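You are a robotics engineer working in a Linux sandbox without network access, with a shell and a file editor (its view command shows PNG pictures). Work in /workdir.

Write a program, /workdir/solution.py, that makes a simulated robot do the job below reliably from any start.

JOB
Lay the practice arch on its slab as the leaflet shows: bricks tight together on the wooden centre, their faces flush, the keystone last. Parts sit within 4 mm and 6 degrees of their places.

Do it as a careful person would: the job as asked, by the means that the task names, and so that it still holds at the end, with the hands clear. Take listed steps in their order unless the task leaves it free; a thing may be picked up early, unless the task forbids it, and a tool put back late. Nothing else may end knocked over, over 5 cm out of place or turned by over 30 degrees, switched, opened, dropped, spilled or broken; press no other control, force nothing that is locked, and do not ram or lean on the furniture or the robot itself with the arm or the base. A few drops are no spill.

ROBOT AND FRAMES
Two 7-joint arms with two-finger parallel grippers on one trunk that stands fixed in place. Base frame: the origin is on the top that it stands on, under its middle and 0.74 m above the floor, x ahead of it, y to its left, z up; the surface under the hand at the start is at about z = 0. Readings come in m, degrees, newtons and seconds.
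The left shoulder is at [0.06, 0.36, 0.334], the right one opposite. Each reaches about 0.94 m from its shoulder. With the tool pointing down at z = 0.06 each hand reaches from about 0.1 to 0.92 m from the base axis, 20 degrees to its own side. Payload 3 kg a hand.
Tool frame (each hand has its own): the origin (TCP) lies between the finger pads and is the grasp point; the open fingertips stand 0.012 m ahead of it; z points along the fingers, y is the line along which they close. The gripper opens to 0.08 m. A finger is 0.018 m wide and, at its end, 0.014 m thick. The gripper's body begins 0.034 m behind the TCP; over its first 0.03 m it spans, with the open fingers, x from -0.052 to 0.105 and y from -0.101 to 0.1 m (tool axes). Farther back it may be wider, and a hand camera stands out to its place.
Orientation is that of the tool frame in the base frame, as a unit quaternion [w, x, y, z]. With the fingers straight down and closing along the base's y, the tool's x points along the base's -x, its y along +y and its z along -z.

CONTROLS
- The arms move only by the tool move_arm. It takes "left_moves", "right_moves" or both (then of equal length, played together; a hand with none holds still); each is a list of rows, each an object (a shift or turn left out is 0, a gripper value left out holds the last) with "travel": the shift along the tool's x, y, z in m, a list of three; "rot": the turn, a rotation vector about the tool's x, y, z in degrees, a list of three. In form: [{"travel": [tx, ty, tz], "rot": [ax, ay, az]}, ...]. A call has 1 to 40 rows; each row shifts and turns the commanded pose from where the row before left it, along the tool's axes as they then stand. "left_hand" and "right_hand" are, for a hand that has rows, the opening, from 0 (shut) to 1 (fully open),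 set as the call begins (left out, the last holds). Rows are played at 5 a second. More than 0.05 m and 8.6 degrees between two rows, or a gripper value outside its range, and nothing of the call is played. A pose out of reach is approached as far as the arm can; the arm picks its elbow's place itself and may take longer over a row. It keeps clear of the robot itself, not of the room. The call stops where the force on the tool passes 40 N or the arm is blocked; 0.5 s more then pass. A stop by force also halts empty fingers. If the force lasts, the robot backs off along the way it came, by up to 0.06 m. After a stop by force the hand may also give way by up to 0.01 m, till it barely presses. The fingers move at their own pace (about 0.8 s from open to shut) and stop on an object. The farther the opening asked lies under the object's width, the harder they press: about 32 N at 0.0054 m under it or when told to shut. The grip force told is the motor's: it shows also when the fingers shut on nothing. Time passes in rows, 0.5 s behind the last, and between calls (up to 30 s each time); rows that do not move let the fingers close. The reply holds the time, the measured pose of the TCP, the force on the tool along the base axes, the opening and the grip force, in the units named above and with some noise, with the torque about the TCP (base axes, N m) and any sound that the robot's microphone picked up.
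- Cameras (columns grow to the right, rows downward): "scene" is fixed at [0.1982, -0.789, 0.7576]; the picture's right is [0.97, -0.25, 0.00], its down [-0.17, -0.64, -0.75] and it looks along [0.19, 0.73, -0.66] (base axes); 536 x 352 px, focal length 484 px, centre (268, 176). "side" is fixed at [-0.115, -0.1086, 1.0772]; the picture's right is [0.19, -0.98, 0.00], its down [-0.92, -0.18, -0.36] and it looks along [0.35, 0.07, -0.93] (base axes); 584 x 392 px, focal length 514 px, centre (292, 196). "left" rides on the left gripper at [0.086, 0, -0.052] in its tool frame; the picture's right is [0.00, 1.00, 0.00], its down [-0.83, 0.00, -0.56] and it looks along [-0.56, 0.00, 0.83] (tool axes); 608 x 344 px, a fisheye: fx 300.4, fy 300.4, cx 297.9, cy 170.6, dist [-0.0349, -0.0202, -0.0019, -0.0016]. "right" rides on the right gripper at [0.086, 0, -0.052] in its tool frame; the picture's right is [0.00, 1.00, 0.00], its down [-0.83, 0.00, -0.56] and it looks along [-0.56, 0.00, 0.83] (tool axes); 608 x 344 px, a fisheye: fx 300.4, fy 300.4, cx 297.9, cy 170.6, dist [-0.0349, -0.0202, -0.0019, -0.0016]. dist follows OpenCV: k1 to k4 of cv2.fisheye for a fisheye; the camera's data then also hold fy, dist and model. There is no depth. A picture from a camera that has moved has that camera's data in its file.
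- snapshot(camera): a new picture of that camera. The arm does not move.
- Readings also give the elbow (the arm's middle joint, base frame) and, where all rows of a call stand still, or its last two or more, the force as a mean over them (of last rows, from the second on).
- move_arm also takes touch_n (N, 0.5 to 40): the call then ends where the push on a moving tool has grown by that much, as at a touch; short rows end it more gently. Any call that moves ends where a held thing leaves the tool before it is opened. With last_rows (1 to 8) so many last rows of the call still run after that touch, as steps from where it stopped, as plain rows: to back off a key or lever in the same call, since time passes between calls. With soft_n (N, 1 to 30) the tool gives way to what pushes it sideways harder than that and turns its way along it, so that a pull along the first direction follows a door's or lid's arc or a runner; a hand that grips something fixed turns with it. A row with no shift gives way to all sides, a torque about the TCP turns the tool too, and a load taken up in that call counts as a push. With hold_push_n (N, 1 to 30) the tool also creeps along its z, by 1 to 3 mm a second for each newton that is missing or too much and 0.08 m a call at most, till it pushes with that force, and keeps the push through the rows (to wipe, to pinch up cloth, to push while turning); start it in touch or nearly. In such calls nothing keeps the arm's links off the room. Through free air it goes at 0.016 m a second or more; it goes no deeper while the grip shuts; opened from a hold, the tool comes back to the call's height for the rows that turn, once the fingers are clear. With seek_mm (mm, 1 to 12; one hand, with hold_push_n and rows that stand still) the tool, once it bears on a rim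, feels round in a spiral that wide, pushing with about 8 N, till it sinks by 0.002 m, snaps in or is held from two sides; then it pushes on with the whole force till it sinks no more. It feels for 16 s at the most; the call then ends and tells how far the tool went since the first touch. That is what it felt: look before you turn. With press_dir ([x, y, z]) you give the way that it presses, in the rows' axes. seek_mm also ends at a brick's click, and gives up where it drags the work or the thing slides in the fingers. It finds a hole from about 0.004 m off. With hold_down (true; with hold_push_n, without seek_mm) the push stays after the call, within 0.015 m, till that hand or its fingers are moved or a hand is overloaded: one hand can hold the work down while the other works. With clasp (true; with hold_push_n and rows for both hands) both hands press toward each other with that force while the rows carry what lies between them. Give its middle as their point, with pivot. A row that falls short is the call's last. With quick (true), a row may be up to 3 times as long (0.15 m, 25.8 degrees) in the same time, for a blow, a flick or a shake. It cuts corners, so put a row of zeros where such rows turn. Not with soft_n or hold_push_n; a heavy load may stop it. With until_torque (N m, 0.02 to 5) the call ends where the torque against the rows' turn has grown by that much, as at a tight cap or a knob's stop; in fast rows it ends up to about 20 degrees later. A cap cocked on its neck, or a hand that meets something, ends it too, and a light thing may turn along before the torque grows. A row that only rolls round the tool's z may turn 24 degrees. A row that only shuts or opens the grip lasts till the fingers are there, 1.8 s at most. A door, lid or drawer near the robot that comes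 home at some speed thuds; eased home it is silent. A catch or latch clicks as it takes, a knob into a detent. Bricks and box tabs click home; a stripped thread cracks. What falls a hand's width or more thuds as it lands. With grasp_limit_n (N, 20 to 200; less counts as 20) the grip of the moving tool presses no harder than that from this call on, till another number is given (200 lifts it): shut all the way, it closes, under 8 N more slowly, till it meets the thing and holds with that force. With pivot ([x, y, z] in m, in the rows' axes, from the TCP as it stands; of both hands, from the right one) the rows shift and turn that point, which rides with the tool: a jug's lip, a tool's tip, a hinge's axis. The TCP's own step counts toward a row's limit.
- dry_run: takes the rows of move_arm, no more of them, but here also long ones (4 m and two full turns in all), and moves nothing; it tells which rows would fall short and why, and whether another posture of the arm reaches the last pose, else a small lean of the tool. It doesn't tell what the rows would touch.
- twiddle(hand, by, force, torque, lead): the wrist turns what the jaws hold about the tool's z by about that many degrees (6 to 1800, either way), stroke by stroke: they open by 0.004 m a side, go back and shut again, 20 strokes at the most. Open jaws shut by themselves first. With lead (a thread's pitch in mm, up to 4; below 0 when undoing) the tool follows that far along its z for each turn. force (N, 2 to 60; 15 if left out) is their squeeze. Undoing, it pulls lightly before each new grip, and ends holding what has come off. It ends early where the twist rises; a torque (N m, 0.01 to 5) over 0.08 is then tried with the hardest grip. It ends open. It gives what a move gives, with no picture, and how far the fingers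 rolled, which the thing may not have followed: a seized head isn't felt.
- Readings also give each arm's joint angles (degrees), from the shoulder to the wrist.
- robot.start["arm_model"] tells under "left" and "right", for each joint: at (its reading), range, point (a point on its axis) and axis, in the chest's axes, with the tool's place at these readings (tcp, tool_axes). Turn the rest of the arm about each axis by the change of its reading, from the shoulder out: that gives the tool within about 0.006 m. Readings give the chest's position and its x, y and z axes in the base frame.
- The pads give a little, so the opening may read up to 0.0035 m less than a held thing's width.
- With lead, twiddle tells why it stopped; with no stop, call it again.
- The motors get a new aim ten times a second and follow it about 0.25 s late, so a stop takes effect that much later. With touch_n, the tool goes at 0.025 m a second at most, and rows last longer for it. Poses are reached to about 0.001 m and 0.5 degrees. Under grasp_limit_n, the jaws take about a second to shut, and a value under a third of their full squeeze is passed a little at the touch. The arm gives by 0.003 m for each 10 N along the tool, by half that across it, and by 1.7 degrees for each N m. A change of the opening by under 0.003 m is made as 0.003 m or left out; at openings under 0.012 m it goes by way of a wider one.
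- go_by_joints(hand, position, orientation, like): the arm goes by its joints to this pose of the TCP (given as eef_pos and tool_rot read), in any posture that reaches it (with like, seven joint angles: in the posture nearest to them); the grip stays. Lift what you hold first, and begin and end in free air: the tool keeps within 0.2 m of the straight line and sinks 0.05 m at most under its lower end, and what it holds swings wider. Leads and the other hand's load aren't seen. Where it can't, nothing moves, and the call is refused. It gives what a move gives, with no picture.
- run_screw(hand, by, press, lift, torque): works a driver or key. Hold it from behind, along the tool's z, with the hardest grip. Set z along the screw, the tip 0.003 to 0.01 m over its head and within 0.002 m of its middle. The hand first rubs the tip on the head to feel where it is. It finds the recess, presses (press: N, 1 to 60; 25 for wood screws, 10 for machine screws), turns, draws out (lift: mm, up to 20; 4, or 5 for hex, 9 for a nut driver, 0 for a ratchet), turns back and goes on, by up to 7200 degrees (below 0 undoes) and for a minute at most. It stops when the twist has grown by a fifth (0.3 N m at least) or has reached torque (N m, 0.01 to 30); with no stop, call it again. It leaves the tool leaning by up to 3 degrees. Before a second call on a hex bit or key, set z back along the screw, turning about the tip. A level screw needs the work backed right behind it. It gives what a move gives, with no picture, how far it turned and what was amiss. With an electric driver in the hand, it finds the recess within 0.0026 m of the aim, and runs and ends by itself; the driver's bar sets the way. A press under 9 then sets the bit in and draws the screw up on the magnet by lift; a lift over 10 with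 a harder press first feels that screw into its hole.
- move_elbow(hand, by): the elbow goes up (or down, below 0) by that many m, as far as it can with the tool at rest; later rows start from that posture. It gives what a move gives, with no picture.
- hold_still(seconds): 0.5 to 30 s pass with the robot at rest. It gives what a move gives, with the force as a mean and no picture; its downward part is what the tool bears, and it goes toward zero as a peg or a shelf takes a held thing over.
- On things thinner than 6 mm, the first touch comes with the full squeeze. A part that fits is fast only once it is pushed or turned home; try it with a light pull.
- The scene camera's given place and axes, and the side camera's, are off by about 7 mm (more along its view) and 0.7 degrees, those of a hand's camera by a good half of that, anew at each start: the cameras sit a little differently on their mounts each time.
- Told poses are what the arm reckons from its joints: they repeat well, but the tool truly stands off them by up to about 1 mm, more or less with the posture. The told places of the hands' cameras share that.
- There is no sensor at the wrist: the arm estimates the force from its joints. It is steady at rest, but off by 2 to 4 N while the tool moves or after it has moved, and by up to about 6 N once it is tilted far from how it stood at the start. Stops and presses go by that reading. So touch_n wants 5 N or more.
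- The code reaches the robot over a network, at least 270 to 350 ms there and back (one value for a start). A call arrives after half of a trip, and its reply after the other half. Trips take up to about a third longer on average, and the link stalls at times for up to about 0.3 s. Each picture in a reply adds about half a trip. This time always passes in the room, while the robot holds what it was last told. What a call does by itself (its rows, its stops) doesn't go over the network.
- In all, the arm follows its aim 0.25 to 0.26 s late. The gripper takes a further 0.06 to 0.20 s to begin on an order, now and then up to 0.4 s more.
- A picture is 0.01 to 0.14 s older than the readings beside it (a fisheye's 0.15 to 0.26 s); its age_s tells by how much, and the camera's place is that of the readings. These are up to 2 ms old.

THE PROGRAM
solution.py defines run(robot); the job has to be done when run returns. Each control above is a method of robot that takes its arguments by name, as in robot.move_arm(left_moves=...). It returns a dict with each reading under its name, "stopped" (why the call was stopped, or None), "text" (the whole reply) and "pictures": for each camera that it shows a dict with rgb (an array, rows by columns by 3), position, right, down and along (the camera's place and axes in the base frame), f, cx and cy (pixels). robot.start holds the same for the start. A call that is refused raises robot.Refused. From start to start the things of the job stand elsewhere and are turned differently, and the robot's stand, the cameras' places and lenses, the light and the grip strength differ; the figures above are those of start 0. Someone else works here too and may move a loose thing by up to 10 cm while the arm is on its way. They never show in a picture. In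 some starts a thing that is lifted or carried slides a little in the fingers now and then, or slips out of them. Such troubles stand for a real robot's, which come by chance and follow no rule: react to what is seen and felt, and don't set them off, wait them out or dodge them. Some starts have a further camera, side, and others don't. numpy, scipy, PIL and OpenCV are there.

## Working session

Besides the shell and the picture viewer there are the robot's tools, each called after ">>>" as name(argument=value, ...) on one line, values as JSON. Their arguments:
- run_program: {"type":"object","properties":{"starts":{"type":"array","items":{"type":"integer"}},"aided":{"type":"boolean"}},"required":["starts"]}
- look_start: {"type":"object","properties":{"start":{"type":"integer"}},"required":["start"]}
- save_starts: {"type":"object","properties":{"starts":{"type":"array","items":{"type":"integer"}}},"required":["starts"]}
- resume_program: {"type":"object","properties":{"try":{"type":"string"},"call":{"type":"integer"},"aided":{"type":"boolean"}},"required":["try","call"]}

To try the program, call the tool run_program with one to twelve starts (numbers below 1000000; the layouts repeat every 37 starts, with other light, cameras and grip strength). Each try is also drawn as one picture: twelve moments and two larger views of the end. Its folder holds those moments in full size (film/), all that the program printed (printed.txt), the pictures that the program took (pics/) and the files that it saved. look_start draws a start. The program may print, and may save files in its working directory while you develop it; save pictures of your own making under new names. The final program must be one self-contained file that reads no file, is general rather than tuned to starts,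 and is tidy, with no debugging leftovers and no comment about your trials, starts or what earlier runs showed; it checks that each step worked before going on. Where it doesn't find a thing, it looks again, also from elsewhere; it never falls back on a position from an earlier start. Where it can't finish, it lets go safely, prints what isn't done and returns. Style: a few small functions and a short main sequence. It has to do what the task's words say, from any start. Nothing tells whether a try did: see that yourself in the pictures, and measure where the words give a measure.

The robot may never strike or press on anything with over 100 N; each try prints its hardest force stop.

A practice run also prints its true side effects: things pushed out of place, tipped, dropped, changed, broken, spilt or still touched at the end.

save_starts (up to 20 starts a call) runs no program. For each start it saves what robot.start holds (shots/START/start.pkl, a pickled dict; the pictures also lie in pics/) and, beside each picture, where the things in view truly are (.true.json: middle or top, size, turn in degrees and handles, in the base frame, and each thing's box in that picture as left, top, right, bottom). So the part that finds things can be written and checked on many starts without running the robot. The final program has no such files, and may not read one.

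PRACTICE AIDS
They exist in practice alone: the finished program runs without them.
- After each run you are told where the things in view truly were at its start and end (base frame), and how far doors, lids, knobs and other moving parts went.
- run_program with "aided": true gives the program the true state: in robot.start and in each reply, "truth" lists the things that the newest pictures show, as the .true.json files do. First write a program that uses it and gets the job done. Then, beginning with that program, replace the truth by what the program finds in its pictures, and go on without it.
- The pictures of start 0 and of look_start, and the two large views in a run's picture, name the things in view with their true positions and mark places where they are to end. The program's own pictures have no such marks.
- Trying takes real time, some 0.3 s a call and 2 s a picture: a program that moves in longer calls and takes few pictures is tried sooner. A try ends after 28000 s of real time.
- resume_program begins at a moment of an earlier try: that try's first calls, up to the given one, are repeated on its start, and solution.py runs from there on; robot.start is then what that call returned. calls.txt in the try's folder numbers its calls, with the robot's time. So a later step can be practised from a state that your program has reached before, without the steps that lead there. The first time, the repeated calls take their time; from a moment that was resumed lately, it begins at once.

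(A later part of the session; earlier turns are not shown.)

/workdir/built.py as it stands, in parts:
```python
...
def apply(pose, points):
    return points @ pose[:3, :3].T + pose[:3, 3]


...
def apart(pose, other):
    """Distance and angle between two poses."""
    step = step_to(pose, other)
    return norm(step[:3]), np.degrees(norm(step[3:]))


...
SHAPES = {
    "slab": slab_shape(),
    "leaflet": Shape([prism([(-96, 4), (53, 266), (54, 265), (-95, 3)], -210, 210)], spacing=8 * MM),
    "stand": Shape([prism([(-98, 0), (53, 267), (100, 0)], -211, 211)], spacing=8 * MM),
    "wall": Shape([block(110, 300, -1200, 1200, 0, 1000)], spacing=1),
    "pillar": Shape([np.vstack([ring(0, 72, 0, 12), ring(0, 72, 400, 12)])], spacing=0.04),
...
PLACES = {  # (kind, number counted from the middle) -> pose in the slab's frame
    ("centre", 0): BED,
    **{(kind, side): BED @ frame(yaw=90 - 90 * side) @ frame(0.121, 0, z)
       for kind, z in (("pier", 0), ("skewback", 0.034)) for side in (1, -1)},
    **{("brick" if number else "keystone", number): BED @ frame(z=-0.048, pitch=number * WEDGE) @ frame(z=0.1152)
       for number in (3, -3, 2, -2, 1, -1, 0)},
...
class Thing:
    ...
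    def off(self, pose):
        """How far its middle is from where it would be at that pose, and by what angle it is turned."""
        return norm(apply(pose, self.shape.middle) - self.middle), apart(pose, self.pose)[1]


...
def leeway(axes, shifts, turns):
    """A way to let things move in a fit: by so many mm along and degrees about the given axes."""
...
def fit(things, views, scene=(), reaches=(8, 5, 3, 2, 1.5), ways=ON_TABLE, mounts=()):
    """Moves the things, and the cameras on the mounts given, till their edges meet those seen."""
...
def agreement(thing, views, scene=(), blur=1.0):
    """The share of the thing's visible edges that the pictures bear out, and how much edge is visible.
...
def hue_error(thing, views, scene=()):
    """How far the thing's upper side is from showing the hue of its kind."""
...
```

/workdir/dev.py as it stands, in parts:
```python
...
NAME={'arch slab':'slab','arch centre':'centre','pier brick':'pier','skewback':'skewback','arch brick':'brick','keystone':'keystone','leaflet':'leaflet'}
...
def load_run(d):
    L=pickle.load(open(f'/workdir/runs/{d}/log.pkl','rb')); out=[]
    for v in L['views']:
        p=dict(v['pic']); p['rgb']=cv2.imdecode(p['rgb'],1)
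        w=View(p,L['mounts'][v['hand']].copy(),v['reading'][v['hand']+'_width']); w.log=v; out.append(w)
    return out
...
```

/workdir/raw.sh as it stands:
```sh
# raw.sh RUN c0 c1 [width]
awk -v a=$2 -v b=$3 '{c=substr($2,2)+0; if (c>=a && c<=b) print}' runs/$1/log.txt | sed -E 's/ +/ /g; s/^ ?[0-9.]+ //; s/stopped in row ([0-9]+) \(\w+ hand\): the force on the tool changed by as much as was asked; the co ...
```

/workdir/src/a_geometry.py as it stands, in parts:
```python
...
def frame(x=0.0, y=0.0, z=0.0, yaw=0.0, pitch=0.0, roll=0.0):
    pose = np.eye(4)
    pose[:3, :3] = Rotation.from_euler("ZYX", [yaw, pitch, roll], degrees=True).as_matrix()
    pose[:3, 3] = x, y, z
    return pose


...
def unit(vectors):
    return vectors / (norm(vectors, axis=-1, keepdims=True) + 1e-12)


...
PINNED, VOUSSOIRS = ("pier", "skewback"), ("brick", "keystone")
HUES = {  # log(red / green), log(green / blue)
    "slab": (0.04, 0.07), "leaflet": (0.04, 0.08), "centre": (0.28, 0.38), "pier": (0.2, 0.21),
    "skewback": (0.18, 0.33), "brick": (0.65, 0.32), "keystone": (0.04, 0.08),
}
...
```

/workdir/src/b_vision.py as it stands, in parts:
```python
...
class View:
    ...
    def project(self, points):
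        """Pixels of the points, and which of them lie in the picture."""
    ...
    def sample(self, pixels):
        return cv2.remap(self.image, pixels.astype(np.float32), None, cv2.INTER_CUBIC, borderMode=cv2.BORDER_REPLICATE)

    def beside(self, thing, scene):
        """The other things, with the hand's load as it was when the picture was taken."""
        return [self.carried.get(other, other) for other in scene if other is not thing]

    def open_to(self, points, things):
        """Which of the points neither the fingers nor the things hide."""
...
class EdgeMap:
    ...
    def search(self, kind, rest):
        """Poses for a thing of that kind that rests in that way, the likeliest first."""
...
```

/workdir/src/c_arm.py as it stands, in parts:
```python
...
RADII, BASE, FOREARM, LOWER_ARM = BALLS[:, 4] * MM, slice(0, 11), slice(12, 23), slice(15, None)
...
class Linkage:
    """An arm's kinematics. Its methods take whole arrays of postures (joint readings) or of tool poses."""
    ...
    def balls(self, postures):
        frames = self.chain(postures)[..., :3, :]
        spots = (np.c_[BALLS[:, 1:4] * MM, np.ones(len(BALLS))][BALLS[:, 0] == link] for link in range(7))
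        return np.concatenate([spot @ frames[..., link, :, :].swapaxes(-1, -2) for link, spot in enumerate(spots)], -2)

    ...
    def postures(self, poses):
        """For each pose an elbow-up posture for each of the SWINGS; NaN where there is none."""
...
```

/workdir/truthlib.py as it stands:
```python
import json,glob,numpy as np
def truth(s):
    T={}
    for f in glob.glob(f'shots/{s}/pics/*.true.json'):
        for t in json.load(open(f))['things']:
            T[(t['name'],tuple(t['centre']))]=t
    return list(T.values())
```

```bash
cd /workdir && export OMP_NUM_THREADS=1 && cat > t20.py <<'E'
from dev import *
D=[o for s in (23,7) for o in pickle.load(open(f'runs/018_start{s}/out.pkl','rb'))]
print(len(D)); print(D[0]['text'][:600])
rows=[]
for o in D:
    m=re.search(r'\(row (\d+): (.*?); short by ([\d.]+) m and ([\d.]+)',o['text'])
    o['why']=m and m.group(2); 
    if m:
        o['n']=int(m.group(1)); o['short']=float(m.group(3))
print(Counter((o['cat'],re.sub(r'\d','',o['why'] or '')[:40],o.get('n')==1) for o in D).most_common())
for cat in ('other','own','trunk'):
    R=[]
    for o in D:
        if o['cat']==cat and o['why'] and 'meet' in o['why'] and 'joint' not in o['why'] and o['n']>1:
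            L=Linkage(o['side']); T=frame(*(-o['d']*(0.005*(o['n']-1)-o['short'])))@o['T']; o['Tb']=T
            q=L.postures(T[None])[0,0]
            if not np.isfinite(q).all(): continue
            b=L.balls(q); n=Linkage(-o['side']).balls(o['other']) if cat=='other' else b
            if cat=='trunk':
                d=(norm(b[15:,:2],axis=1)-RADII[15:])[:,None]
            else: d=norm(b[15:,None]-n[:11],axis=-1)-RADII[15:,None]-RADII[:11]
            i,j=np.unravel_index(d.argmin(),d.shape); o['q2']=q
            R.append((i+15,j,d.min()*1000,o['short']*1000,o['why'][-10:]))
    print(cat,len(R),Counter(r[4] for r in R),'short',np.percentile([r[3] for r in R],[0,50,100]))
    for k,c in sorted(Counter(r[:2] for r in R).items()):
        print('  ',*k,c,np.percentile([r[2] for r in R if r[:2]==k],[0,25,50,75,100]).round())
pickle.dump(D,open('cal18.pkl','wb'))
E
python t20.py
```

```text
840
left hand would fall short: row 19, 20, 21, 22, 23, 24, 25, 26, 27, 28, 29, 30, 31, 32, 33, 34, 35, 36, 37 (row 19: the arm would meet the robot's body; short by 0.007 m and 0.0 degrees; no clear posture reaches the last pose from here)
[(('other', "the arm would meet the robot's body", False), 256), (('own', "the arm would meet the robot's body", False), 134), (('own', 'joint  at its end ( is at the shoulder)', False), 108), (('trunk', "the arm would meet the robot's body", False), 95), (('trunk', '', False), 61), (('own', "the arm would meet the robot's body", True), 49), (('other', 'the arm would meet the other arm', False), 47), (('own', 'joint  at its end ( is at the shoulder)', True), 26), (('other', "the arm would meet the robot's body", True), 15), (('own', 'joint ,  at its end ( is at the shoulder', False), 14), (('other', 'the arm is stretched', True), 11), (('trunk',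 "the arm would meet the robot's body", True), 7), (('own', 'joint ,  at its end ( is at the shoulder', True), 5), (('other', 'the arm would meet the other arm', True), 3), (('trunk', 'joint  at its end ( is at the shoulder)', True), 3), (('other', 'joint  at its end ( is at the shoulder)', True), 3), (('trunk', 'joint  at its end ( is at the shoulder)', False), 1), (('trunk', 'joint ,  at its end ( is at the shoulder', False), 1), (('other', 'joint  at its end ( is at the shoulder)', False), 1)]
other 303 Counter({"bot's body": 256, ' other arm': 47}) short [3. 5. 8.]
   19 2 1 [-11. -11. -11. -11. -11.]
   19 3 26 [-23.  -1.  15.  28.  34.]
   19 4 7 [16. 20. 22. 29. 32.]
   19 6 12 [-15.  -7.  10.  23.  46.]
   19 7 2 [ 1.  7. 12. 17. 22.]
   21 3 22 [-7. 11. 25. 28. 34.]
   21 4 6 [ 2. 27. 31. 34. 35.]
   21 5 8 [-4. 21. 31. 37. 39.]
   21 6 2 [-4. -3. -3. -3. -2.]
   21 7 4 [-12.  15.  32.  42.  50.]
   22 2 2 [35. 36. 37. 39. 40.]
   22 3 1 [50. 50. 50. 50. 50.]
   22 4 1 [24. 24. 24. 24. 24.]
   23 1 9 [42. 44. 49. 50. 53.]
   24 3 2 [26. 27. 27. 27. 27.]
   24 4 1 [24. 24. 24. 24. 24.]
   25 1 30 [ 20.  31.  33.  35. 100.]
   25 2 4 [33. 36. 37. 38. 38.]
   25 3 6 [ 20.  32.  37.  68. 111.]
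   26 0 2 [24. 27. 29. 32. 34.]
   26 1 30 [22. 30. 33. 35. 47.]
   26 2 11 [28. 37. 38. 41. 42.]
   26 3 1 [35. 35. 35. 35. 35.]
   27 0 10 [26. 27. 29. 30. 33.]
   27 1 8 [33. 35. 36. 36. 40.]
   27 2 5 [38. 38. 39. 41. 41.]
   28 0 18 [27. 30. 32. 33. 39.]
   28 1 9 [33. 36. 39. 40. 42.]
   28 2 2 [38. 39. 41. 42. 43.]
   29 0 18 [25. 28. 30. 32. 93.]
   29 1 27 [26. 33. 35. 37. 78.]
   29 2 8 [  1.   3.   6.  11. 114.]
   30 1 1 [46. 46. 46. 46. 46.]
   31 0 6 [31. 37. 47. 48. 50.]
   31 1 1 [30. 30. 30. 30. 30.]
own 134 Counter({"bot's body": 134}) short [3. 5. 8.]
   15 9 1 [49. 49. 49. 49. 49.]
   15 10 3 [57. 59. 60. 61. 63.]
   18 7 10 [-37. -18.  -9.  -3.  19.]
   19 7 2 [26. 32. 38. 44. 50.]
   20 3 85 [-41. -17.  -5.   4.  17.]
   20 4 11 [-44. -40.   6.  11.  21.]
   20 5 6 [ 8.  9. 16. 29. 34.]
   20 7 6 [-24.  -5.  12.  16.  61.]
   27 0 1 [34. 34. 34. 34. 34.]
   27 1 3 [33. 36. 38. 39. 40.]
   28 1 2 [34. 35. 36. 37. 38.]
   28 2 1 [28. 28. 28. 28. 28.]
   29 0 1 [20. 20. 20. 20. 20.]
   29 1 1 [26. 26. 26. 26. 26.]
   31 0 1 [32. 32. 32. 32. 32.]
trunk 95 Counter({"bot's body": 95}) short [3. 5. 8.]
   15 0 5 [ 19.  24.  25.  55. 115.]
   16 0 2 [-32. -21. -11.  -1.  10.]
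   17 0 1 [-25. -25. -25. -25. -25.]
   18 0 1 [-30. -30. -30. -30. -30.]
   19 0 28 [-39. -17.   6.  24.  64.]
   20 0 4 [-21. -16. -14.  -9.   2.]
   21 0 6 [-20. -12.  -6.  -1.  -0.]
   24 0 2 [27. 31. 35. 39. 43.]
   25 0 14 [11. 28. 39. 52. 76.]
   26 0 18 [ -2.  16.  29.  31. 112.]
   27 0 2 [32. 37. 42. 47. 51.]
   28 0 6 [16. 30. 33. 50. 57.]
   29 0 6 [ 3. 22. 24. 30. 45.]
```

```bash
cd /workdir && export OMP_NUM_THREADS=1 && cat > mkstock.py <<'E'
# collect look-around / survey situations with laid parts into stocks.pkl
from dev import *
out=[]
for d in sorted(glob.glob('runs/01[357]_*/log.pkl')):
    name=d.split('/')[1]; L=pickle.load(open(d,'rb'))
    for i,v in enumerate(L['views']):
        st=v.get('stock')
        if st and any(p and p[0] in VOUSSOIRS for _,_,p,_ in st['scene']):
            out.append((name,i))
print(len(out),Counter(n for n,_ in out)); pickle.dump(out,open('stocks.pkl','wb'))
print(L['views'][-1]['truth'][:3] if not isinstance(L['views'][-1]['truth'],dict) else L['views'][-1]['truth'])
E
python mkstock.py | cut -c1-1500
```

```text
53 Counter({'017_start13': 8, '017_start1': 7, '017_start17': 6, '015_start13': 5, '013_start1': 4, '013_start28': 4, '017_start28': 4, '013_start24': 3, '015_start24': 3, '013_start26': 2, '013_start7': 2, '015_start18': 2, '015_start3': 2, '015_start5': 1})
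[{'name': 'arch slab', 'centre': [0.344, -0.052, 0.045], 'size': [0.344, 0.11, 0.089], 'yaw': -90.0, 'tilt': 0, 'foot_top_z': [0.0, 0.089]}, {'name': 'arch centre', 'centre': [0.344, -0.051, 0.061], 'size': [0.161, 0.046, 0.067], 'yaw': -90.0, 'tilt': 0, 'foot_top_z': [0.027, 0.094]}, {'name': 'pier brick', 'centre': [0.346, -0.174, 0.044], 'size': [0.078, 0.046, 0.034], 'yaw': -89.0, 'tilt': 0, 'foot_top_z': [0.027, 0.061]}]
```

```bash
cd /workdir && export OMP_NUM_THREADS=1 && cat > t21.py <<'E'
from dev import *
import built, sys
S=pickle.load(open('stocks.pkl','rb')); cache={}
def situation(name,i):
    if name not in cache: cache.clear(); cache[name]=load_run(name)
    V=cache[name]; st=V[i].log['stock']; views=V[i-st['n']+1:i+1]
    scene=[]; load=None
    for k,p,pl,held in st['scene']:
        t=Thing(k,p); t.place=pl; scene.append(t)
        if held: load=t
    slab=next(t for t in scene if t.kind=='slab'); slab.riders=[t for t in scene if t.place]
    for v,c in zip(views,st['carried']):
        v.carried={load:Thing(*c[0])} if c and load else {}
    T={}
    for v in views:
        for t in v.log['truth']: T[(t['name'],*t['centre'])]=t
    return views,scene,slab,list(T.values())
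def true_rel(T,slab,place):
    ts=[t for t in T if t['name']=='arch slab']
    if not ts: return None
    P=frame(*ts[0]['centre'][:2],0,ts[0]['yaw'])
    if apart(P,slab.pose)[1]>90: P=P@frame(yaw=180)
    pose=P@PLACES[place]; c=apply(pose,SHAPES[place[0]].corners); mid=(c.min(0)+c.max(0))/2; mid=apply(pose,SHAPES[place[0]].middle)
    near=[t for t in T if NAME.get(t['name'])==place[0] and norm(t['centre']-mid)<0.012]
    return (near[0]['centre']-mid)@P[:3,:3] if near else False
if __name__=='__main__':
  R=[]
  for name,i in S:
    views,scene,slab,T=situation(name,i)
    if agreement(slab,views,scene)[1]<100: continue
    for place in PLACES:
        if place[0] not in VOUSSOIRS: continue
        tr=true_rel(T,slab,place)
        if tr is None: continue
        part=next((t for t in slab.riders if t.place==place),None); new=part is None
        if new: part=Thing(place[0],np.eye(4))
        keep=part.pose; goal=slab.pose@PLACES[place]; part.pose=goal
        r0,n=agreement(part,views,scene); h=hue_error(part,views,scene); res=[]
        for reaches,ways in (((12,8,5,3,2,1.5),leeway(goal,(2,2,1),(2,3,2))),((5,3,2,1.5),leeway(goal,(1,1.5,.5),(.5,1,1.5)))):
            part.pose=goal; fit([part],views,scene,reaches,ways)
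            res.append((agreement(part,views,scene)[0],(part.middle-apply(goal,part.shape.middle))@slab.pose[:3,:3]*1000,part.off(goal)[1]))
        part.pose=keep
        R.append(dict(name=name,i=i,place=place,present=tr is not False,tr=None if tr is False else tr*1000,r0=r0,n=n,h=h,res=res,nv=len(views),new=new))
  pickle.dump(R,open('laid.pkl','wb'))
E
time python t21.py; cat > t22.py <<'E'
import pickle,numpy as np
np.set_printoptions(precision=2,suppress=True,linewidth=180)
R=pickle.load(open('laid.pkl','rb')); P=[0,2,10,50,90,98,100]
for kind in ('brick','keystone'):
  for present in (True,False):
    for nv in (3,10):
      r=[x for x in R if x['place'][0]==kind and x['present']==present and (x['nv']>3)==(nv>3) and x['n']>40*x['nv']**.5]
      if not r: continue
      print(kind,present,nv,len(r),'\n  hue',np.percentile([x['h'] for x in r],P),'\n  r0',np.percentile([x['r0'] for x in r],P),'\n  r',np.percentile([x['res'][0][0] for x in r],P),np.percentile([x['res'][1][0] for x in r],P))
      if present:
        for k in (0,1):
          e=np.array([x['res'][k][1]-x['tr'] for x in r]); print('  err',k,e.mean(0),e.std(0),abs(e).max(0),'dist',np.percentile([np.linalg.norm(x['res'][k][1]) for x in r],P[3:]),'ang',np.percentile([x['res'][k][2] for x in r],P[3:]))
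        print('  true',np.percentile([np.linalg.norm(x['tr']) for x in r],P))
E
python t22.py
```

```text
brick True 3 154 
  hue [0.   0.01 0.02 0.05 0.11 0.13 0.14] 
  r0 [0.19 0.29 0.41 0.54 0.65 0.72 0.75] 
  r [0.35 0.41 0.52 0.62 0.73 0.8  0.83] [0.36 0.39 0.52 0.62 0.73 0.8  0.82]
  err 0 [ 0.18  0.35 -0.06] [0.7  0.79 0.64] [1.89 3.64 1.98] dist [0.87 1.7  3.02 4.33] ang [1.01 2.06 2.97 3.27]
  err 1 [ 0.19  0.33 -0.09] [0.67 0.7  0.55] [1.77 1.91 1.78] dist [0.77 1.46 2.9  4.26] ang [0.56 1.12 1.63 1.91]
  true [0.3  0.37 0.58 1.25 2.18 2.63 4.56]
brick True 10 92 
  hue [0.01 0.01 0.01 0.03 0.04 0.05 0.05] 
  r0 [0.18 0.22 0.41 0.55 0.65 0.68 0.69] 
  r [0.22 0.29 0.46 0.6  0.69 0.75 0.8 ] [0.2  0.24 0.46 0.6  0.69 0.75 0.75]
  err 0 [0.19 0.31 0.06] [0.65 0.74 0.56] [1.93 1.6  1.33] dist [1.02 1.65 2.01 2.43] ang [1.11 2.26 2.92 3.47]
  err 1 [ 0.21  0.3  -0.07] [0.5  0.64 0.45] [2.03 1.49 1.17] dist [0.77 1.24 1.62 1.85] ang [0.51 0.89 1.5  1.79]
  true [0.37 0.42 0.52 1.04 1.54 2.51 2.51]
brick False 3 40 
  hue [0.01 0.01 0.03 0.38 0.51 0.61 0.65] 
  r0 [0.1  0.12 0.13 0.21 0.29 0.39 0.39] 
  r [0.13 0.16 0.2  0.28 0.35 0.43 0.43] [0.12 0.13 0.14 0.27 0.36 0.42 0.43]
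brick False 10 16 
  hue [0.02 0.03 0.03 0.28 0.41 0.42 0.43] 
  r0 [0.12 0.13 0.16 0.24 0.34 0.37 0.38] 
  r [0.21 0.21 0.23 0.27 0.33 0.36 0.38] [0.17 0.17 0.19 0.27 0.33 0.38 0.4 ]
keystone True 3 7 
  hue [0.01 0.01 0.01 0.02 0.08 0.08 0.08] 
  r0 [0.29 0.33 0.48 0.64 0.7  0.76 0.78] 
  r [0.75 0.75 0.76 0.79 0.85 0.88 0.89] [0.74 0.75 0.76 0.79 0.85 0.88 0.89]
  err 0 [ 0.33  0.09 -0.12] [0.48 0.35 0.53] [0.85 0.71 1.07] dist [1.09 1.43 1.57 1.61] ang [0.41 0.98 1.17 1.21]
  err 1 [ 0.32  0.11 -0.19] [0.49 0.33 0.44] [0.91 0.7  0.96] dist [0.94 1.33 1.53 1.58] ang [0.41 0.98 1.16 1.21]
  true [0.5  0.5  0.5  1.12 1.27 1.45 1.5 ]
keystone True 10 4 
  hue [0.01 0.01 0.01 0.01 0.01 0.01 0.01] 
  r0 [0.63 0.63 0.64 0.67 0.69 0.69 0.69] 
  r [0.73 0.73 0.73 0.74 0.77 0.77 0.77] [0.73 0.73 0.73 0.75 0.77 0.77 0.77]
  err 0 [ 1.03 -0.01 -0.08] [0.23 0.08 0.11] [1.29 0.09 0.26] dist [1.16 1.33 1.35 1.36] ang [0.4  0.48 0.51 0.51]
  err 1 [ 0.94  0.02 -0.19] [0.2  0.1  0.07] [1.17 0.16 0.29] dist [1.   1.2  1.22 1.22] ang [0.24 0.36 0.38 0.38]
  true [0.5 0.5 0.5 0.5 0.5 0.5 0.5]
keystone False 3 26 
  hue [0.05 0.06 0.1  0.22 0.49 0.69 0.73] 
  r0 [0.08 0.08 0.09 0.15 0.2  0.28 0.34] 
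  r [0.13 0.16 0.2  0.26 0.35 0.43 0.45] [0.09 0.09 0.13 0.2  0.3  0.39 0.42]
keystone False 10 14 
  hue [0.11 0.14 0.23 0.33 0.62 0.63 0.64] 
  r0 [0.09 0.1  0.11 0.14 0.18 0.21 0.22] 
  r [0.16 0.16 0.18 0.27 0.33 0.36 0.37] [0.09 0.09 0.11 0.14 0.21 0.27 0.29]
real	0m58.706s
user	0m57.960s
sys	0m0.696s
```

```bash
cd /workdir && export OMP_NUM_THREADS=1 && cat >> t22.py <<'E'
print('absent but brick hue / present low rating / big true offsets')
for x in R:
    if x['n']>40*x['nv']**.5 and (not x['present'] and x['h']<0.18 or x['present'] and (x['res'][1][0]<0.4 or np.linalg.norm(x['tr'])>2.6)):
        print(x['name'],x['i'],x['place'],x['present'],'new' if x['new'] else 'rider','nv',x['nv'],'n %.0f h %.2f r0 %.2f r %.2f'%(x['n'],x['h'],x['r0'],x['res'][1][0]),x['tr'],x['res'][1][1])
E
python t22.py | sed -n '/^absent/,$p'
```

```text
absent but brick hue / present low rating / big true offsets
013_start1 64 ('brick', 2) False new nv 3 n 119 h 0.09 r0 0.28 r 0.41 None [0.4  2.14 0.09]
013_start1 64 ('brick', 1) False new nv 3 n 156 h 0.01 r0 0.17 r 0.27 None [ 0.78 -0.61  0.01]
013_start1 95 ('brick', 1) False new nv 10 n 304 h 0.05 r0 0.20 r 0.23 None [ 1.72  0.21 -0.26]
013_start1 115 ('brick', 1) False new nv 10 n 470 h 0.05 r0 0.22 r 0.30 None [ 1.55  0.08 -0.22]
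013_start24 112 ('brick', -3) True new nv 10 n 226 h 0.02 r0 0.25 r 0.24 [-0.71  0.07  0.63] [-0.02 -0.31  0.17]
013_start24 122 ('brick', -3) True new nv 10 n 487 h 0.02 r0 0.23 r 0.23 [-0.71  0.07  0.63] [ 0.11 -0.34  0.13]
013_start26 114 ('brick', 2) True rider nv 3 n 235 h 0.12 r0 0.32 r 0.39 [1.15 0.8  0.63] [ 0.33 -0.21  0.08]
013_start28 113 ('brick', -1) False new nv 3 n 70 h 0.06 r0 0.28 r 0.40 None [-0.4  -2.83  0.09]
013_start28 123 ('brick', 2) False new nv 10 n 308 h 0.03 r0 0.16 r 0.24 None [-0.44  0.11  0.2 ]
013_start28 133 ('brick', -1) False new nv 10 n 482 h 0.03 r0 0.30 r 0.30 None [-0.36 -0.55 -0.2 ]
013_start28 143 ('brick', 2) False new nv 10 n 577 h 0.02 r0 0.21 r 0.23 None [-0.91  0.85  0.41]
013_start28 143 ('keystone', 0) False new nv 10 n 515 h 0.11 r0 0.11 r 0.09 None [ 1.1  -1.14  0.11]
015_start13 89 ('brick', -1) False new nv 3 n 121 h 0.12 r0 0.23 r 0.28 None [-0.42  0.99  0.01]
015_start13 99 ('keystone', 0) False new nv 3 n 393 h 0.13 r0 0.20 r 0.20 None [ 0.77 -0.53 -0.22]
015_start13 104 ('brick', 1) True rider nv 3 n 209 h 0.05 r0 0.36 r 0.62 [0.19 3.56 0.08] [ 0.41  4.17 -0.12]
015_start13 104 ('brick', -1) False new nv 3 n 118 h 0.10 r0 0.24 r 0.27 None [-0.45  0.7   0.12]
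015_start13 116 ('brick', -1) False new nv 3 n 114 h 0.11 r0 0.21 r 0.34 None [-0.71  1.45  0.04]
015_start13 128 ('brick', -3) True rider nv 3 n 170 h 0.03 r0 0.56 r 0.70 [-1.08  2.43  0.63] [-0.25  1.29  0.24]
015_start13 128 ('brick', 1) True rider nv 3 n 225 h 0.04 r0 0.35 r 0.64 [0.17 4.56 0.08] [0.28 4.24 0.26]
017_start1 93 ('brick', 2) False new nv 3 n 303 h 0.05 r0 0.24 r 0.30 None [ 1.01  1.61 -0.29]
017_start1 139 ('brick', 3) True rider nv 3 n 210 h 0.04 r0 0.30 r 0.39 [0.11 0.89 0.63] [-0.55  1.38  0.62]
017_start1 139 ('brick', 2) True new nv 3 n 172 h 0.04 r0 0.30 r 0.39 [ 0.12 -0.16  0.63] [-1.3   0.    0.64]
017_start1 169 ('brick', 2) True new nv 10 n 384 h 0.04 r0 0.37 r 0.33 [ 0.12 -0.16  0.63] [-0.24 -0.72  0.26]
017_start13 94 ('keystone', 0) False new nv 3 n 223 h 0.12 r0 0.15 r 0.17 None [-0.9   0.65 -0.06]
017_start13 105 ('keystone', 0) False new nv 3 n 235 h 0.12 r0 0.17 r 0.16 None [-0.69  0.54 -0.06]
017_start13 110 ('keystone', 0) False new nv 3 n 222 h 0.12 r0 0.15 r 0.16 None [-0.36  1.15  0.04]
017_start13 120 ('brick', -2) True new nv 3 n 258 h 0.01 r0 0.34 r 0.36 [-1.11  0.9  -0.37] [0.66 0.37 0.35]
017_start13 120 ('keystone', 0) False new nv 3 n 296 h 0.13 r0 0.19 r 0.14 None [-0.6  -0.23 -0.15]
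017_start13 130 ('brick', -2) True new nv 10 n 135 h 0.02 r0 0.37 r 0.25 [-1.11  0.9  -0.37] [-0.4   0.96  0.1 ]
017_start13 140 ('brick', -2) True new nv 10 n 170 h 0.02 r0 0.48 r 0.29 [-1.11  0.9  -0.37] [-0.7   0.65 -0.02]
017_start13 160 ('brick', -2) True new nv 10 n 217 h 0.01 r0 0.18 r 0.20 [-1.11  0.9  -0.37] [-0.58  0.85 -0.04]
017_start17 63 ('brick', 2) False new nv 3 n 243 h 0.04 r0 0.21 r 0.31 None [ 0.97  0.3  -0.06]
017_start17 63 ('keystone', 0) False new nv 3 n 272 h 0.15 r0 0.09 r 0.10 None [ 0.68 -0.77 -0.11]
017_start17 90 ('keystone', 0) False new nv 3 n 291 h 0.05 r0 0.08 r 0.20 None [1.29 0.8  0.11]
017_start17 117 ('brick', 1) False new nv 10 n 443 h 0.06 r0 0.28 r 0.31 None [ 1.15 -0.35 -0.09]
017_start28 87 ('brick', 3) True rider nv 3 n 279 h 0.04 r0 0.46 r 0.65 [ 2.16 -1.36  0.63] [ 1.33 -0.22  0.21]
017_start28 87 ('brick', 2) False new nv 3 n 241 h 0.02 r0 0.19 r 0.27 None [ 1.11 -0.41 -0.49]
017_start28 87 ('keystone', 0) False new nv 3 n 258 h 0.13 r0 0.19 r 0.22 None [ 0.56  0.31 -0.03]
017_start28 93 ('brick', 3) True rider nv 3 n 278 h 0.04 r0 0.50 r 0.57 [ 2.16 -1.36  0.63] [ 1.22 -0.36 -0.84]
017_start28 93 ('brick', 2) False new nv 3 n 241 h 0.04 r0 0.21 r 0.28 None [ 1.09 -0.01 -0.56]
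017_start28 93 ('keystone', 0) False new nv 3 n 259 h 0.11 r0 0.17 r 0.18 None [-0.59  0.25 -0.17]
017_start28 101 ('brick', 3) True rider nv 3 n 314 h 0.02 r0 0.49 r 0.73 [ 2.16 -1.36  0.63] [ 1.3  -0.27 -0.21]
017_start28 101 ('brick', 2) False new nv 3 n 294 h 0.01 r0 0.16 r 0.23 None [ 1.22 -0.27 -0.32]
017_start28 101 ('brick', -2) False new nv 3 n 189 h 0.17 r0 0.26 r 0.30 None [ 0.95  0.56 -0.  ]
017_start28 101 ('keystone', 0) False new nv 3 n 180 h 0.07 r0 0.15 r 0.14 None [ 0.43 -0.15 -0.04]
017_start28 107 ('brick', 3) True rider nv 3 n 262 h 0.04 r0 0.55 r 0.70 [ 2.16 -1.36  0.63] [ 1.46 -0.16  0.15]
017_start28 107 ('brick', 2) False new nv 3 n 246 h 0.04 r0 0.14 r 0.26 None [ 1.01 -0.86  0.03]
017_start28 107 ('brick', -2) False new nv 3 n 157 h 0.02 r0 0.21 r 0.33 None [ 0.59 -1.22  0.14]
017_start28 107 ('keystone', 0) False new nv 3 n 276 h 0.09 r0 0.13 r 0.21 None [-1.17  0.04 -0.08]
```

```bash
cd /workdir && export OMP_NUM_THREADS=1 && cat > t23.py <<'E'
from t21 import *
def hue_errors(thing, views, scene):
    points = apply(thing.pose, 0.7 * thing.shape.points[::2] + 0.3 * thing.shape.middle)
    colours = []
    for view in views:
        others = view.beside(thing, scene)
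        pixels, shown = view.project(points)
        shown &= view.open_to(points, others) & view.open_to(points + 0.1 * unit(points - view.pose[:3, 3]), [t for t in others if t.kind == thing.kind])
        colours.append(view.sample(pixels[None])[0][shown])
    return norm(-np.diff(np.log(np.maximum(np.vstack(colours), 0) + 5)) - HUES[thing.kind], axis=1)
R=[]
for name,i in S:
    views,scene,slab,T=situation(name,i)
    if agreement(slab,views,scene)[1]<100: continue
    for place in PLACES:   # make the scene true: unregistered but present parts are added
        if place[0] in VOUSSOIRS and true_rel(T,slab,place) not in (None,False) if not isinstance(true_rel(T,slab,place),np.ndarray) else True:
            if not any(t.place==place for t in slab.riders):
                t=Thing(place[0],slab.pose@PLACES[place]); t.place=place; slab.riders.append(t); scene.append(t)
    for place in PLACES:
        tr=true_rel(T,slab,place)
        if tr is None: continue
        part=next((t for t in slab.riders if t.place==place),None) or Thing(place[0],slab.pose@PLACES[place])
        e=hue_errors(part,views,scene)
        R.append((place[0],tr is not False,len(e),*[(e<k).sum()/(len(e)+1) for k in (.15,.2,.25)],name,i,place))
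P=[0,2,10,50,90,98,100]
for kind in ('brick','keystone','centre','pier','skewback'):
    for pr in (True,False):
        r=[x for x in R if x[0]==kind and x[1]==pr and x[2]>20]
        if r: print(kind,pr,len(r),'n',np.percentile([x[2] for x in r],[0,10,50]),*[np.percentile([x[k] for x in r],P) for k in (3,4,5)],sep='\n   ')
for x in R:
    if x[0]=='brick' and x[2]>20 and (x[4]<.75)==x[1]: print(x)
E
python t23.py | grep -v "^   \(True\|False\|[0-9]*\|n\)$" | head -60
```

```text
brick
   [ 23.  62. 119.]
   [0.12 0.39 0.57 0.88 0.99 1.   1.  ]
   [0.17 0.53 0.74 0.96 0.99 1.   1.  ]
   [0.47 0.64 0.83 0.98 1.   1.   1.  ]
brick
   [ 24.   67.2 167. ]
   [0.   0.   0.   0.   0.02 0.04 0.05]
   [0.   0.   0.   0.01 0.04 0.07 0.09]
   [0.   0.   0.   0.02 0.07 0.12 0.13]
keystone
   [232. 232. 278.]
   [0.75 0.76 0.81 0.96 0.97 0.98 0.99]
   [0.8  0.82 0.91 0.96 0.97 0.99 0.99]
   [0.94 0.94 0.96 0.98 0.98 0.99 1.  ]
keystone
   [ 72. 156. 231.]
   [0.   0.   0.05 0.19 0.35 0.48 0.49]
   [0.   0.03 0.1  0.24 0.45 0.51 0.51]
   [0.   0.07 0.1  0.32 0.53 0.56 0.57]
centre
   [ 44.   73.7 276. ]
   [0.29 0.58 0.64 0.84 0.91 0.92 0.93]
   [0.56 0.73 0.77 0.92 0.97 0.98 0.99]
   [0.81 0.81 0.87 0.97 0.99 0.99 1.  ]
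pier
   [22.  31.7 42.5]
   [0.17 0.19 0.49 0.92 0.98 0.99 0.99]
   [0.43 0.55 0.67 0.96 0.98 0.99 0.99]
   [0.54 0.75 0.88 0.97 0.98 0.99 0.99]
skewback
   [ 33.   88.2 169. ]
   [0.77 0.8  0.84 0.92 0.95 0.96 0.98]
   [0.84 0.85 0.88 0.94 0.97 0.98 0.99]
   [0.88 0.88 0.91 0.96 0.98 0.99 0.99]
('brick', True, 257, np.float64(0.7054263565891473), np.float64(0.7170542635658915), np.float64(0.8875968992248062), '013_start1', 105, ('brick', -1))
('brick', True, 310, np.float64(0.6784565916398714), np.float64(0.7459807073954984), np.float64(0.8713826366559485), '013_start1', 115, ('brick', -1))
('brick', True, 102, np.float64(0.3592233009708738), np.float64(0.5728155339805825), np.float64(0.6893203883495146), '013_start26', 104, ('brick', 3))
('brick', True, 69, np.float64(0.4714285714285714), np.float64(0.7), np.float64(0.8), '013_start26', 104, ('brick', -3))
('brick', True, 81, np.float64(0.6341463414634146), np.float64(0.7073170731707317), np.float64(0.7804878048780488), '013_start26', 104, ('brick', 2))
('brick', True, 59, np.float64(0.4), np.float64(0.5333333333333333), np.float64(0.6166666666666667), '013_start26', 104, ('brick', -2))
('brick', True, 221, np.float64(0.5135135135135135), np.float64(0.7432432432432432), np.float64(0.8153153153153153), '013_start26', 104, ('brick', 1))
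('brick', True, 176, np.float64(0.4858757062146893), np.float64(0.5706214689265536), np.float64(0.6271186440677966), '013_start26', 104, ('brick', -1))
('brick', True, 108, np.float64(0.44036697247706424), np.float64(0.5779816513761468), np.float64(0.6880733944954128), '013_start26', 114, ('brick', 3))
('brick', True, 69, np.float64(0.4857142857142857), np.float64(0.7428571428571429), np.float64(0.7857142857142857), '013_start26', 114, ('brick', -3))
('brick', True, 61, np.float64(0.4032258064516129), np.float64(0.532258064516129), np.float64(0.6451612903225806), '013_start26', 114, ('brick', -2))
('brick', True, 132, np.float64(0.6090225563909775), np.float64(0.7142857142857143), np.float64(0.7368421052631579), '013_start26', 114, ('brick', -1))
('brick', True, 101, np.float64(0.6470588235294118), np.float64(0.7156862745098039), np.float64(0.8333333333333334), '013_start7', 114, ('brick', -3))
('brick', True, 50, np.float64(0.6862745098039216), np.float64(0.7058823529411765), np.float64(0.803921568627451), '013_start7', 114, ('brick', 2))
('brick', True, 170, np.float64(0.5906432748538012), np.float64(0.5964912280701754), np.float64(0.6374269005847953), '013_start7', 114, ('brick', 1))
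('brick', True, 104, np.float64(0.6), np.float64(0.7428571428571429), np.float64(0.8761904761904762), '013_start7', 124, ('brick', -3))
('brick', True, 56, np.float64(0.7192982456140351), np.float64(0.7192982456140351), np.float64(0.8245614035087719), '013_start7', 124, ('brick', 2))
('brick', True, 116, np.float64(0.6923076923076923), np.float64(0.7094017094017094), np.float64(0.7948717948717948), '013_start7', 124, ('brick', 1))
('brick', True, 46, np.float64(0.6595744680851063), np.float64(0.7021276595744681), np.float64(0.8085106382978723), '015_start18', 89, ('brick', 2))
('brick', True, 149, np.float64(0.4066666666666667), np.float64(0.6666666666666666), np.float64(0.7866666666666666), '015_start3', 89, ('brick', 1))
('brick', True, 196, np.float64(0.5786802030456852), np.float64(0.7411167512690355), np.float64(0.8527918781725888), '015_start3', 89, ('brick', -1))
('brick', True, 123, np.float64(0.5), np.float64(0.6129032258064516), np.float64(0.7258064516129032), '015_start5', 99, ('brick', 3))
('brick', True, 92, np.float64(0.15053763440860216), np.float64(0.3763440860215054), np.float64(0.7634408602150538), '017_start13', 130, ('brick', -1))
('brick', True, 89, np.float64(0.15555555555555556), np.float64(0.2111111111111111), np.float64(0.5777777777777777), '017_start13', 140, ('brick', -1))
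('brick', True, 63, np.float64(0.125), np.float64(0.171875), np.float64(0.46875), '017_start13', 150, ('brick', -1))
```

```bash
cd /workdir && for r in 017_start28 017_start17 017_start1 017_start5 015_start28 015_start24 015_start5 015_start1 015_start17 013_start28 013_start24 013_start1; do echo "== $r"; awk '/slipped/{print; n=1; next} /PLAN/{n=0} n&&/truth/{print} n&&/found/{print}' runs/$r/log.txt | sed -E 's/ +/ /g; s/^ ?[0-9.]+ //; s/array//g' | grep -v "File\|raise" | cut -c1-110; done
```

```text
== 017_start28
c155 v32 TROUBLE the skewback has slipped from the fingers
c168 v33 truth skewback [0.366, -0.339, 0.019] -96.0 0
c174 v35 found [('skewback', ([ 0.365, -0.339, 0.019]), ([0., 0., 1.]))] missing before ['skewback']
c472 v98 TROUBLE the brick has slipped from the fingers
c479 v99 truth arch brick [0.423, -0.066, 0.029] -5.0 40
c487 v101 found [] missing before ['brick', 'brick']
c511 v104 TROUBLE the brick has slipped from the fingers
c518 v105 truth arch brick [0.209, 0.308, 0.028] 4.0 180
c525 v107 found [] missing before ['brick', 'brick', 'brick']
== 017_start17
c302 v60 TROUBLE the brick has slipped from the fingers
c312 v61 truth arch brick [0.444, -0.124, 0.016] -172.0 84
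c318 v63 found [] missing before ['brick']
c457 v87 TROUBLE the brick has slipped from the fingers
c467 v88 truth arch brick [0.2, -0.084, 0.016] -109.0 84
c467 v88 truth keystone [0.193, -0.165, 0.036] 27.0 0
c473 v90 found [('brick', ([ 0.2 , -0.084, 0.016]), ([-1. , 0. , 0.1]))] missing before ['brick', 'brick']
c654 v125 TROUBLE the brick has slipped from the fingers
c660 v126 truth arch brick [0.34, -0.283, 0.016] -43.0 84
c666 v128 found [('brick', ([ 0.34 , -0.283, 0.016]), ([-1. , -0. , 0.1]))] missing before ['brick']
== 017_start1
c432 v90 TROUBLE the brick has slipped from the fingers
c435 v91 truth arch brick [0.224, 0.168, 0.016] 75.0 84
c435 v91 truth arch brick [0.181, 0.026, 0.016] 118.0 84
c435 v91 truth arch brick [0.247, 0.091, 0.028] -179.0 0
c441 v93 found [('brick', ([0.181, 0.026, 0.016]), ([-1. , -0. , 0.1])), ('brick', ([0.246, 0.091, 0.027]), ([
== 017_start5
== 015_start28
== 015_start24
c88 v19 TROUBLE the pier has slipped from the fingers
c90 v19 TROUBLE the pier has slipped from the fingers
c96 v20 truth pier brick [0.517, -0.414, 0.017] -168.0 0
c107 v22 found [('pier', ([ 0.518, -0.414, 0.017]), ([0., 0., 1.]))] missing before ['pier']
c188 v39 TROUBLE the skewback has slipped from the fingers
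c194 v40 truth skewback [0.495, 0.248, 0.019] 13.0 0
c204 v42 found [('skewback', ([0.495, 0.248, 0.019]), ([0., 0., 1.]))] missing before ['skewback']
== 015_start5
c86 v18 TROUBLE the pier has slipped from the fingers
c88 v18 TROUBLE the pier has slipped from the fingers
c94 v19 truth pier brick [0.447, -0.346, 0.017] -105.0 0
c106 v21 found [('pier', ([ 0.447, -0.345, 0.017]), ([0., 0., 1.]))] missing before ['pier']
c478 v96 TROUBLE the brick has slipped from the fingers
c480 v96 TROUBLE the brick has slipped from the fingers
c501 v99 found [('brick', ([ 0.201, -0.228, 0.027]), ([0., 0., 1.]))] missing before ['brick']
c578 v114 TROUBLE the brick has slipped from the fingers
c580 v114 TROUBLE the brick has slipped from the fingers
<run_path>.Trouble: the brick has slipped from the fingers
RuntimeError: dev abort: the brick has slipped from the fingers
== 015_start1
== 015_start17
== 013_start28
c116 v25 TROUBLE the pier has slipped from the fingers
c132 v28 found [('pier', ([0.39 , 0.265, 0.017]), ([0., 0., 1.]))] missing before ['pier']
c210 v44 TROUBLE the skewback has slipped from the fingers
c219 v45 truth skewback [0.26, 0.222, 0.019] -177.0 0
c229 v47 found [('skewback', ([0.26 , 0.222, 0.019]), ([0., 0., 1.]))] missing before ['skewback']
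c307 v62 TROUBLE the brick has slipped from the fingers
c317 v63 truth arch brick [0.231, -0.01, 0.016] -150.0 84
c317 v63 truth arch brick [0.212, -0.108, 0.016] 114.0 84
c328 v65 found [('brick', ([ 0.211, -0.108, 0.016]), ([ 1. , -0. , 0.1])), ('brick', ([ 0.23 , -0.01 , 0.016])
c344 v68 TROUBLE the brick has slipped from the fingers
c354 v69 truth arch brick [0.181, 0.306, 0.028] -101.0 180
c365 v71 found [('brick', ([0.182, 0.306, 0.028]), ([-0., -0., -1.]))] missing before ['brick']
== 013_start24
c280 v59 TROUBLE the brick has slipped from the fingers
c286 v60 truth arch brick [0.252, 0.08, 0.023] -58.0 90
c296 v62 found [('brick', ([0.253, 0.08 , 0.023]), ([-0., 1., 0.]))] missing before ['brick']
== 013_start1
c286 v61 TROUBLE the brick has slipped from the fingers
c292 v62 truth arch brick [0.261, 0.123, 0.023] -179.0 90
c303 v64 found [('brick', ([0.262, 0.123, 0.023]), ([-0., 1., 0.]))] missing before ['brick']
```

```bash
cd /workdir && sh raw.sh 017_start1 93 103 150; echo; sh raw.sh 017_start1 177 185 150; echo; sh raw.sh 017_start1 256 265 150; grep -h -B1 "NOTE short [ps]" runs/01[357]_*/log.txt | grep -c short;  grep -h "SEATED [ps]" runs/01[357]_*/log.txt | wc -l
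```

```text
c95 v21 truth pier brick [0.358, 0.074, 0.12] 92.0 0
c95 v21 refit pier (0.1 -0.0 0.3 | 0.1 0.2 -0.0) rating 0.75 n1 [0.79 0.75] [62. 86.] z 103.6
c95 v21 refit slab (1.1 0.2 -0.0 | -0.0 0.0 0.0) rating 0.84 n1 [0.85 0.89] [34. 58.] z 0.5
c95 v21 AIM pier (1.4 0.0 76.4 | 0.1 0.1 0.3)
c96 v21 mv left F [-2.4, -0.6, -2.2] w 0.046 39.0 q [87 7 -40 146 -9 42 -34]
c98 v22 truth pier brick [0.358, 0.072, 0.112] 92.0 0
c98 v22 refit pier (-0.0 -0.1 0.2 | -0.0 0.3 0.3) rating 0.76 n1 [0.76 0.79] [62. 86.] z 95.5
c98 v22 refit slab (0.0 -0.6 0.0 | -0.1 0.0 -0.2) rating 0.83 n1 [0.88 0.84] [68. 157.] z 0.5
c98 v22 AIM pier (0.1 0.3 68.2 | 0.0 0.3 0.3)
c99 v22 STOP left touch r5 [-1.8, -3.9, -1.5] w 0.046 []
c99 v22 NOTE short pier [-1.6 -0.3 55.7]
c100 v22 STOP left touch r3 [0.5, -2.2, -3.2] w 0.046 []
c100 v22 NOTE short pier [-1.9 -0.6 54. ]
c101 v22 STOP left touch r6 [-1.6, -3.4, -3.7] w 0.046 []
c101 v22 NOTE short pier [-1.8 -0.3 36.1]
c102 v22 STOP left touch r4 [0.2, -1.0, 0.4] w 0.046 []
c102 v22 SEATED pier (-1.5 -1.1 34.4 | -0.1 -0.2 0.3)
c103 v22 TROUBLE the pier did not go home

c178 v39 refit pier (-0.0 -0.2 0.1 | -0.1 0.1 0.3) rating 0.79 n1 [0.79 0.83] [62. 87.] z 103.7
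c178 v39 refit slab (0.2 0.4 -0.2 | -0.0 0.0 0.0) rating 0.84 n1 [0.87 0.87] [34. 72.] z 0.3
c178 v39 AIM pier (0.4 0.6 76.2 | -0.1 0.2 0.3)
c179 v39 mv left F [-1.1, 0.9, -2.7] w 0.046 38.6 q [76 7 -29 144 -10 44 -33]
c181 v40 refit pier (-0.0 0.1 -0.3 | -0.1 -0.3 -0.3) rating 0.78 n1 [0.76 0.83] [62. 94.] z 95.5
c181 v40 refit slab (0.2 0.0 -0.2 | -0.0 0.0 -0.0) rating 0.87 n1 [0.87 0.89] [68. 142.] z 0.1
c181 v40 AIM pier (0.3 -0.4 68.3 | -0.3 -0.1 -0.0)
c182 v40 STOP left touch r5 [-1.0, -1.7, -2.2] w 0.046 []
c182 v40 NOTE short pier [-0.5 -0.1 55.1]
c183 v40 mv left F [-0.8, -1.5, 2.5] w 0.046 38.6 q [72 18 -24 143 -4 34 -37]
c183 v40 NOTE short pier [-0.8 -0.2 1.7]
c184 v40 mv left F [-3.3, 2.8, 6.2] w 0.046 38.5 q [72 19 -24 143 -4 34 -36]
c184 v40 SEATED pier (-0.1 -0.0 0.4 | -0.1 -0.1 -0.1)

c257 v56 refit pier (-0.1 -0.1 0.3 | -0.1 0.3 0.3) rating 0.81 n1 [0.84 0.83] [62. 85.] z 104.5
c257 v56 refit slab (0.3 -1.1 0.1 | -0.0 0.0 -0.2) rating 0.63 n1 [0.56 0.71] [61. 94.] z 0.1
c257 v56 AIM pier (-0.5 1.0 78.0 | -0.1 0.7 0.4)
c258 v56 mv right F [-0.1, -0.1, -1.1] w 0.046 38.9 q [-34 -9 71 158 -4 33 -53]
c260 v57 refit pier (-0.1 0.0 -0.1 | 0.1 0.1 -0.0) rating 0.77 n1 [0.74 0.83] [62. 85.] z 94.4
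c260 v57 refit slab (-0.0 -0.1 0.1 | -0.0 0.0 0.0) rating 0.65 n1 [0.57 0.71] [118. 216.] z 0.2
c260 v57 AIM pier (-0.3 -0.1 67.8 | 0.0 0.3 0.3)
c261 v57 STOP right touch r5 [-0.6, 1.1, -1.7] w 0.046 []
c261 v57 NOTE short pier [0.7 -0.5 54. ]
c262 v57 STOP right touch r2 [1.0, 1.1, -1.7] w 0.046 []
c262 v57 NOTE short pier [0.2 0. 54.3]
c263 v57 STOP right touch r2 [-0.9, 1.3, -1.4] w 0.046 []
c263 v57 NOTE short pier [0.1 -0.4 53.4]
c264 v57 mv right F [-1.7, -0.4, 3.8] w 0.046 39.2 q [-28 19 54 153 -55 34 -15]
c264 v57 SEATED pier (-0.0 0.5 -0.0 | 0.2 0.7 -0.0)
36
85
```

```bash
cd /workdir && for f in runs/01[357]_*/log.txt; do awk -v f=$(basename $(dirname $f)) '/AIM/{aim=$0; sub(/.*AIM [a-z]+ /,"",aim); s=""} /NOTE short/{x=$0; sub(/.*short /,"",x); s=s " " x} /SEATED/{ if (s!="") {y=$0; sub(/.*SEATED [a-z]+ /,"",y); print f, aim, s, "=>", y}}' $f; done | sed -E 's/ +/ /g; s/\[ /[/g; s/ \]/]/g' | grep -v brick | cut -c1-200
```

```text
013_start13 (0.6 0.4 68.0 | 0.0 0.1 -0.3) pier [-0.8 -1. -1.5] => (-0.6 0.1 -1.2 | 0.1 0.2 -0.2)
013_start13 (0.2 -0.1 37.2 | 0.1 0.1 0.1) skewback [-0.6 -1.1 -1.8] => (-0.1 0.2 -1.0 | -0.3 -0.0 -0.2)
013_start24 (0.1 -0.2 68.0 | -0.1 0.1 -0.3) pier [-0.9 -0.2 51.2] pier [-1.2 -0.1 32.8] pier [-1. 0.1 29.6] => (-0.8 0.1 21.8 | 0.1 0.3 0.3)
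013_start24 (-0.1 0.1 68.0 | -0.1 0.2 -0.4) pier [-1.3 -0.4 50.8] pier [-2.3 -0.1 38.2] pier [-2.2 0.1 37.3] => (-3.1 0.0 36.2 | -0.1 0.2 -0.2)
013_start28 (-0.2 0.1 67.4 | 0.1 0.2 0.1) pier [1.1 0.6 -1.4] => (0.9 0.4 -0.5 | -0.3 -0.2 -0.4)
013_start28 (-0.0 0.3 37.0 | -0.1 -0.1 -0.1) skewback [0.7 1.3 -1.8] => (0.6 -0.3 0.1 | -0.1 0.2 -0.1)
013_start28 (0.8 -0.4 36.9 | -0.3 -0.3 0.0) skewback [-0.3 -2. -2.] => (0.2 -0.0 -1.4 | 0.2 0.3 -0.1)
013_start7 (0.7 1.1 11.8 | 0.2 0.4 0.0) centre [-1.3 -0.2 -1.1] => (-0.2 -0.0 -0.7 | -0.4 -0.2 0.1)
013_start7 (0.6 -0.5 68.2 | 0.3 0.3 -0.1) pier [-1.5 0.6 51.8] pier [-1.1 0. 33.9] pier [-2.1 0.4 32.3] => (-2.3 0.5 29.7 | 0.2 0.2 0.3)
013_start7 (0.9 -0.6 67.6 | 0.1 0.1 -0.3) pier [-0. 0.1 50.4] => (-0.0 0.4 1.4 | 0.0 0.5 -0.1)
013_start7 (-0.1 -0.2 67.7 | -0.1 0.1 -0.2) pier [-1. 0.1 50.1] pier [-0.7 0.8 23.6] pier [-0.3 0.2 7.] => (-0.4 -0.0 0.8 | 0.1 -0.1 0.2)
015_start2 (0.6 0.1 68.0 | 0.0 0.0 -0.2) pier [0.4 -0.1 57.2] pier [-0. -0.2 56.2] => (0.2 0.0 1.0 | 0.0 0.1 -0.2)
015_start24 (-0.3 -0.7 68.0 | 0.0 0.0 -0.3) pier [-0.7 -0.1 52.8] pier [-0.6 -0.5 32.4] pier [-0.4 -0.6 28.8] => (0.0 -0.7 -0.1 | -0.0 0.0 0.0)
017_start1 (0.1 0.3 68.2 | 0.0 0.3 0.3) pier [-1.6 -0.3 55.7] pier [-1.9 -0.6 54.] pier [-1.8 -0.3 36.1] => (-1.5 -1.1 34.4 | -0.1 -0.2 0.3)
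017_start1 (0.3 -0.4 68.3 | -0.3 -0.1 -0.0) pier [-0.5 -0.1 55.1] pier [-0.8 -0.2 1.7] => (-0.1 -0.0 0.4 | -0.1 -0.1 -0.1)
017_start1 (-0.3 -0.1 67.8 | 0.0 0.3 0.3) pier [0.7 -0.5 54.] pier [0.2 0. 54.3] pier [0.1 -0.4 53.4] => (-0.0 0.5 -0.0 | 0.2 0.7 -0.0)
017_start20 (-0.1 2.1 37.0 | 0.1 -0.3 0.2) skewback [0.9 1.1 26.3] skewback [0.8 1.3 26.3] skewback [0.9 1.3 26.4] => (0.9 1.6 26.4 | -0.2 0.0 0.3)
017_start20 (0.2 2.4 37.2 | -0.1 0.1 -0.1) skewback [0.6 1.1 26.7] skewback [0.7 0.6 26.3] => (0.2 -1.2 0.5 | 0.0 0.1 -0.1)
```

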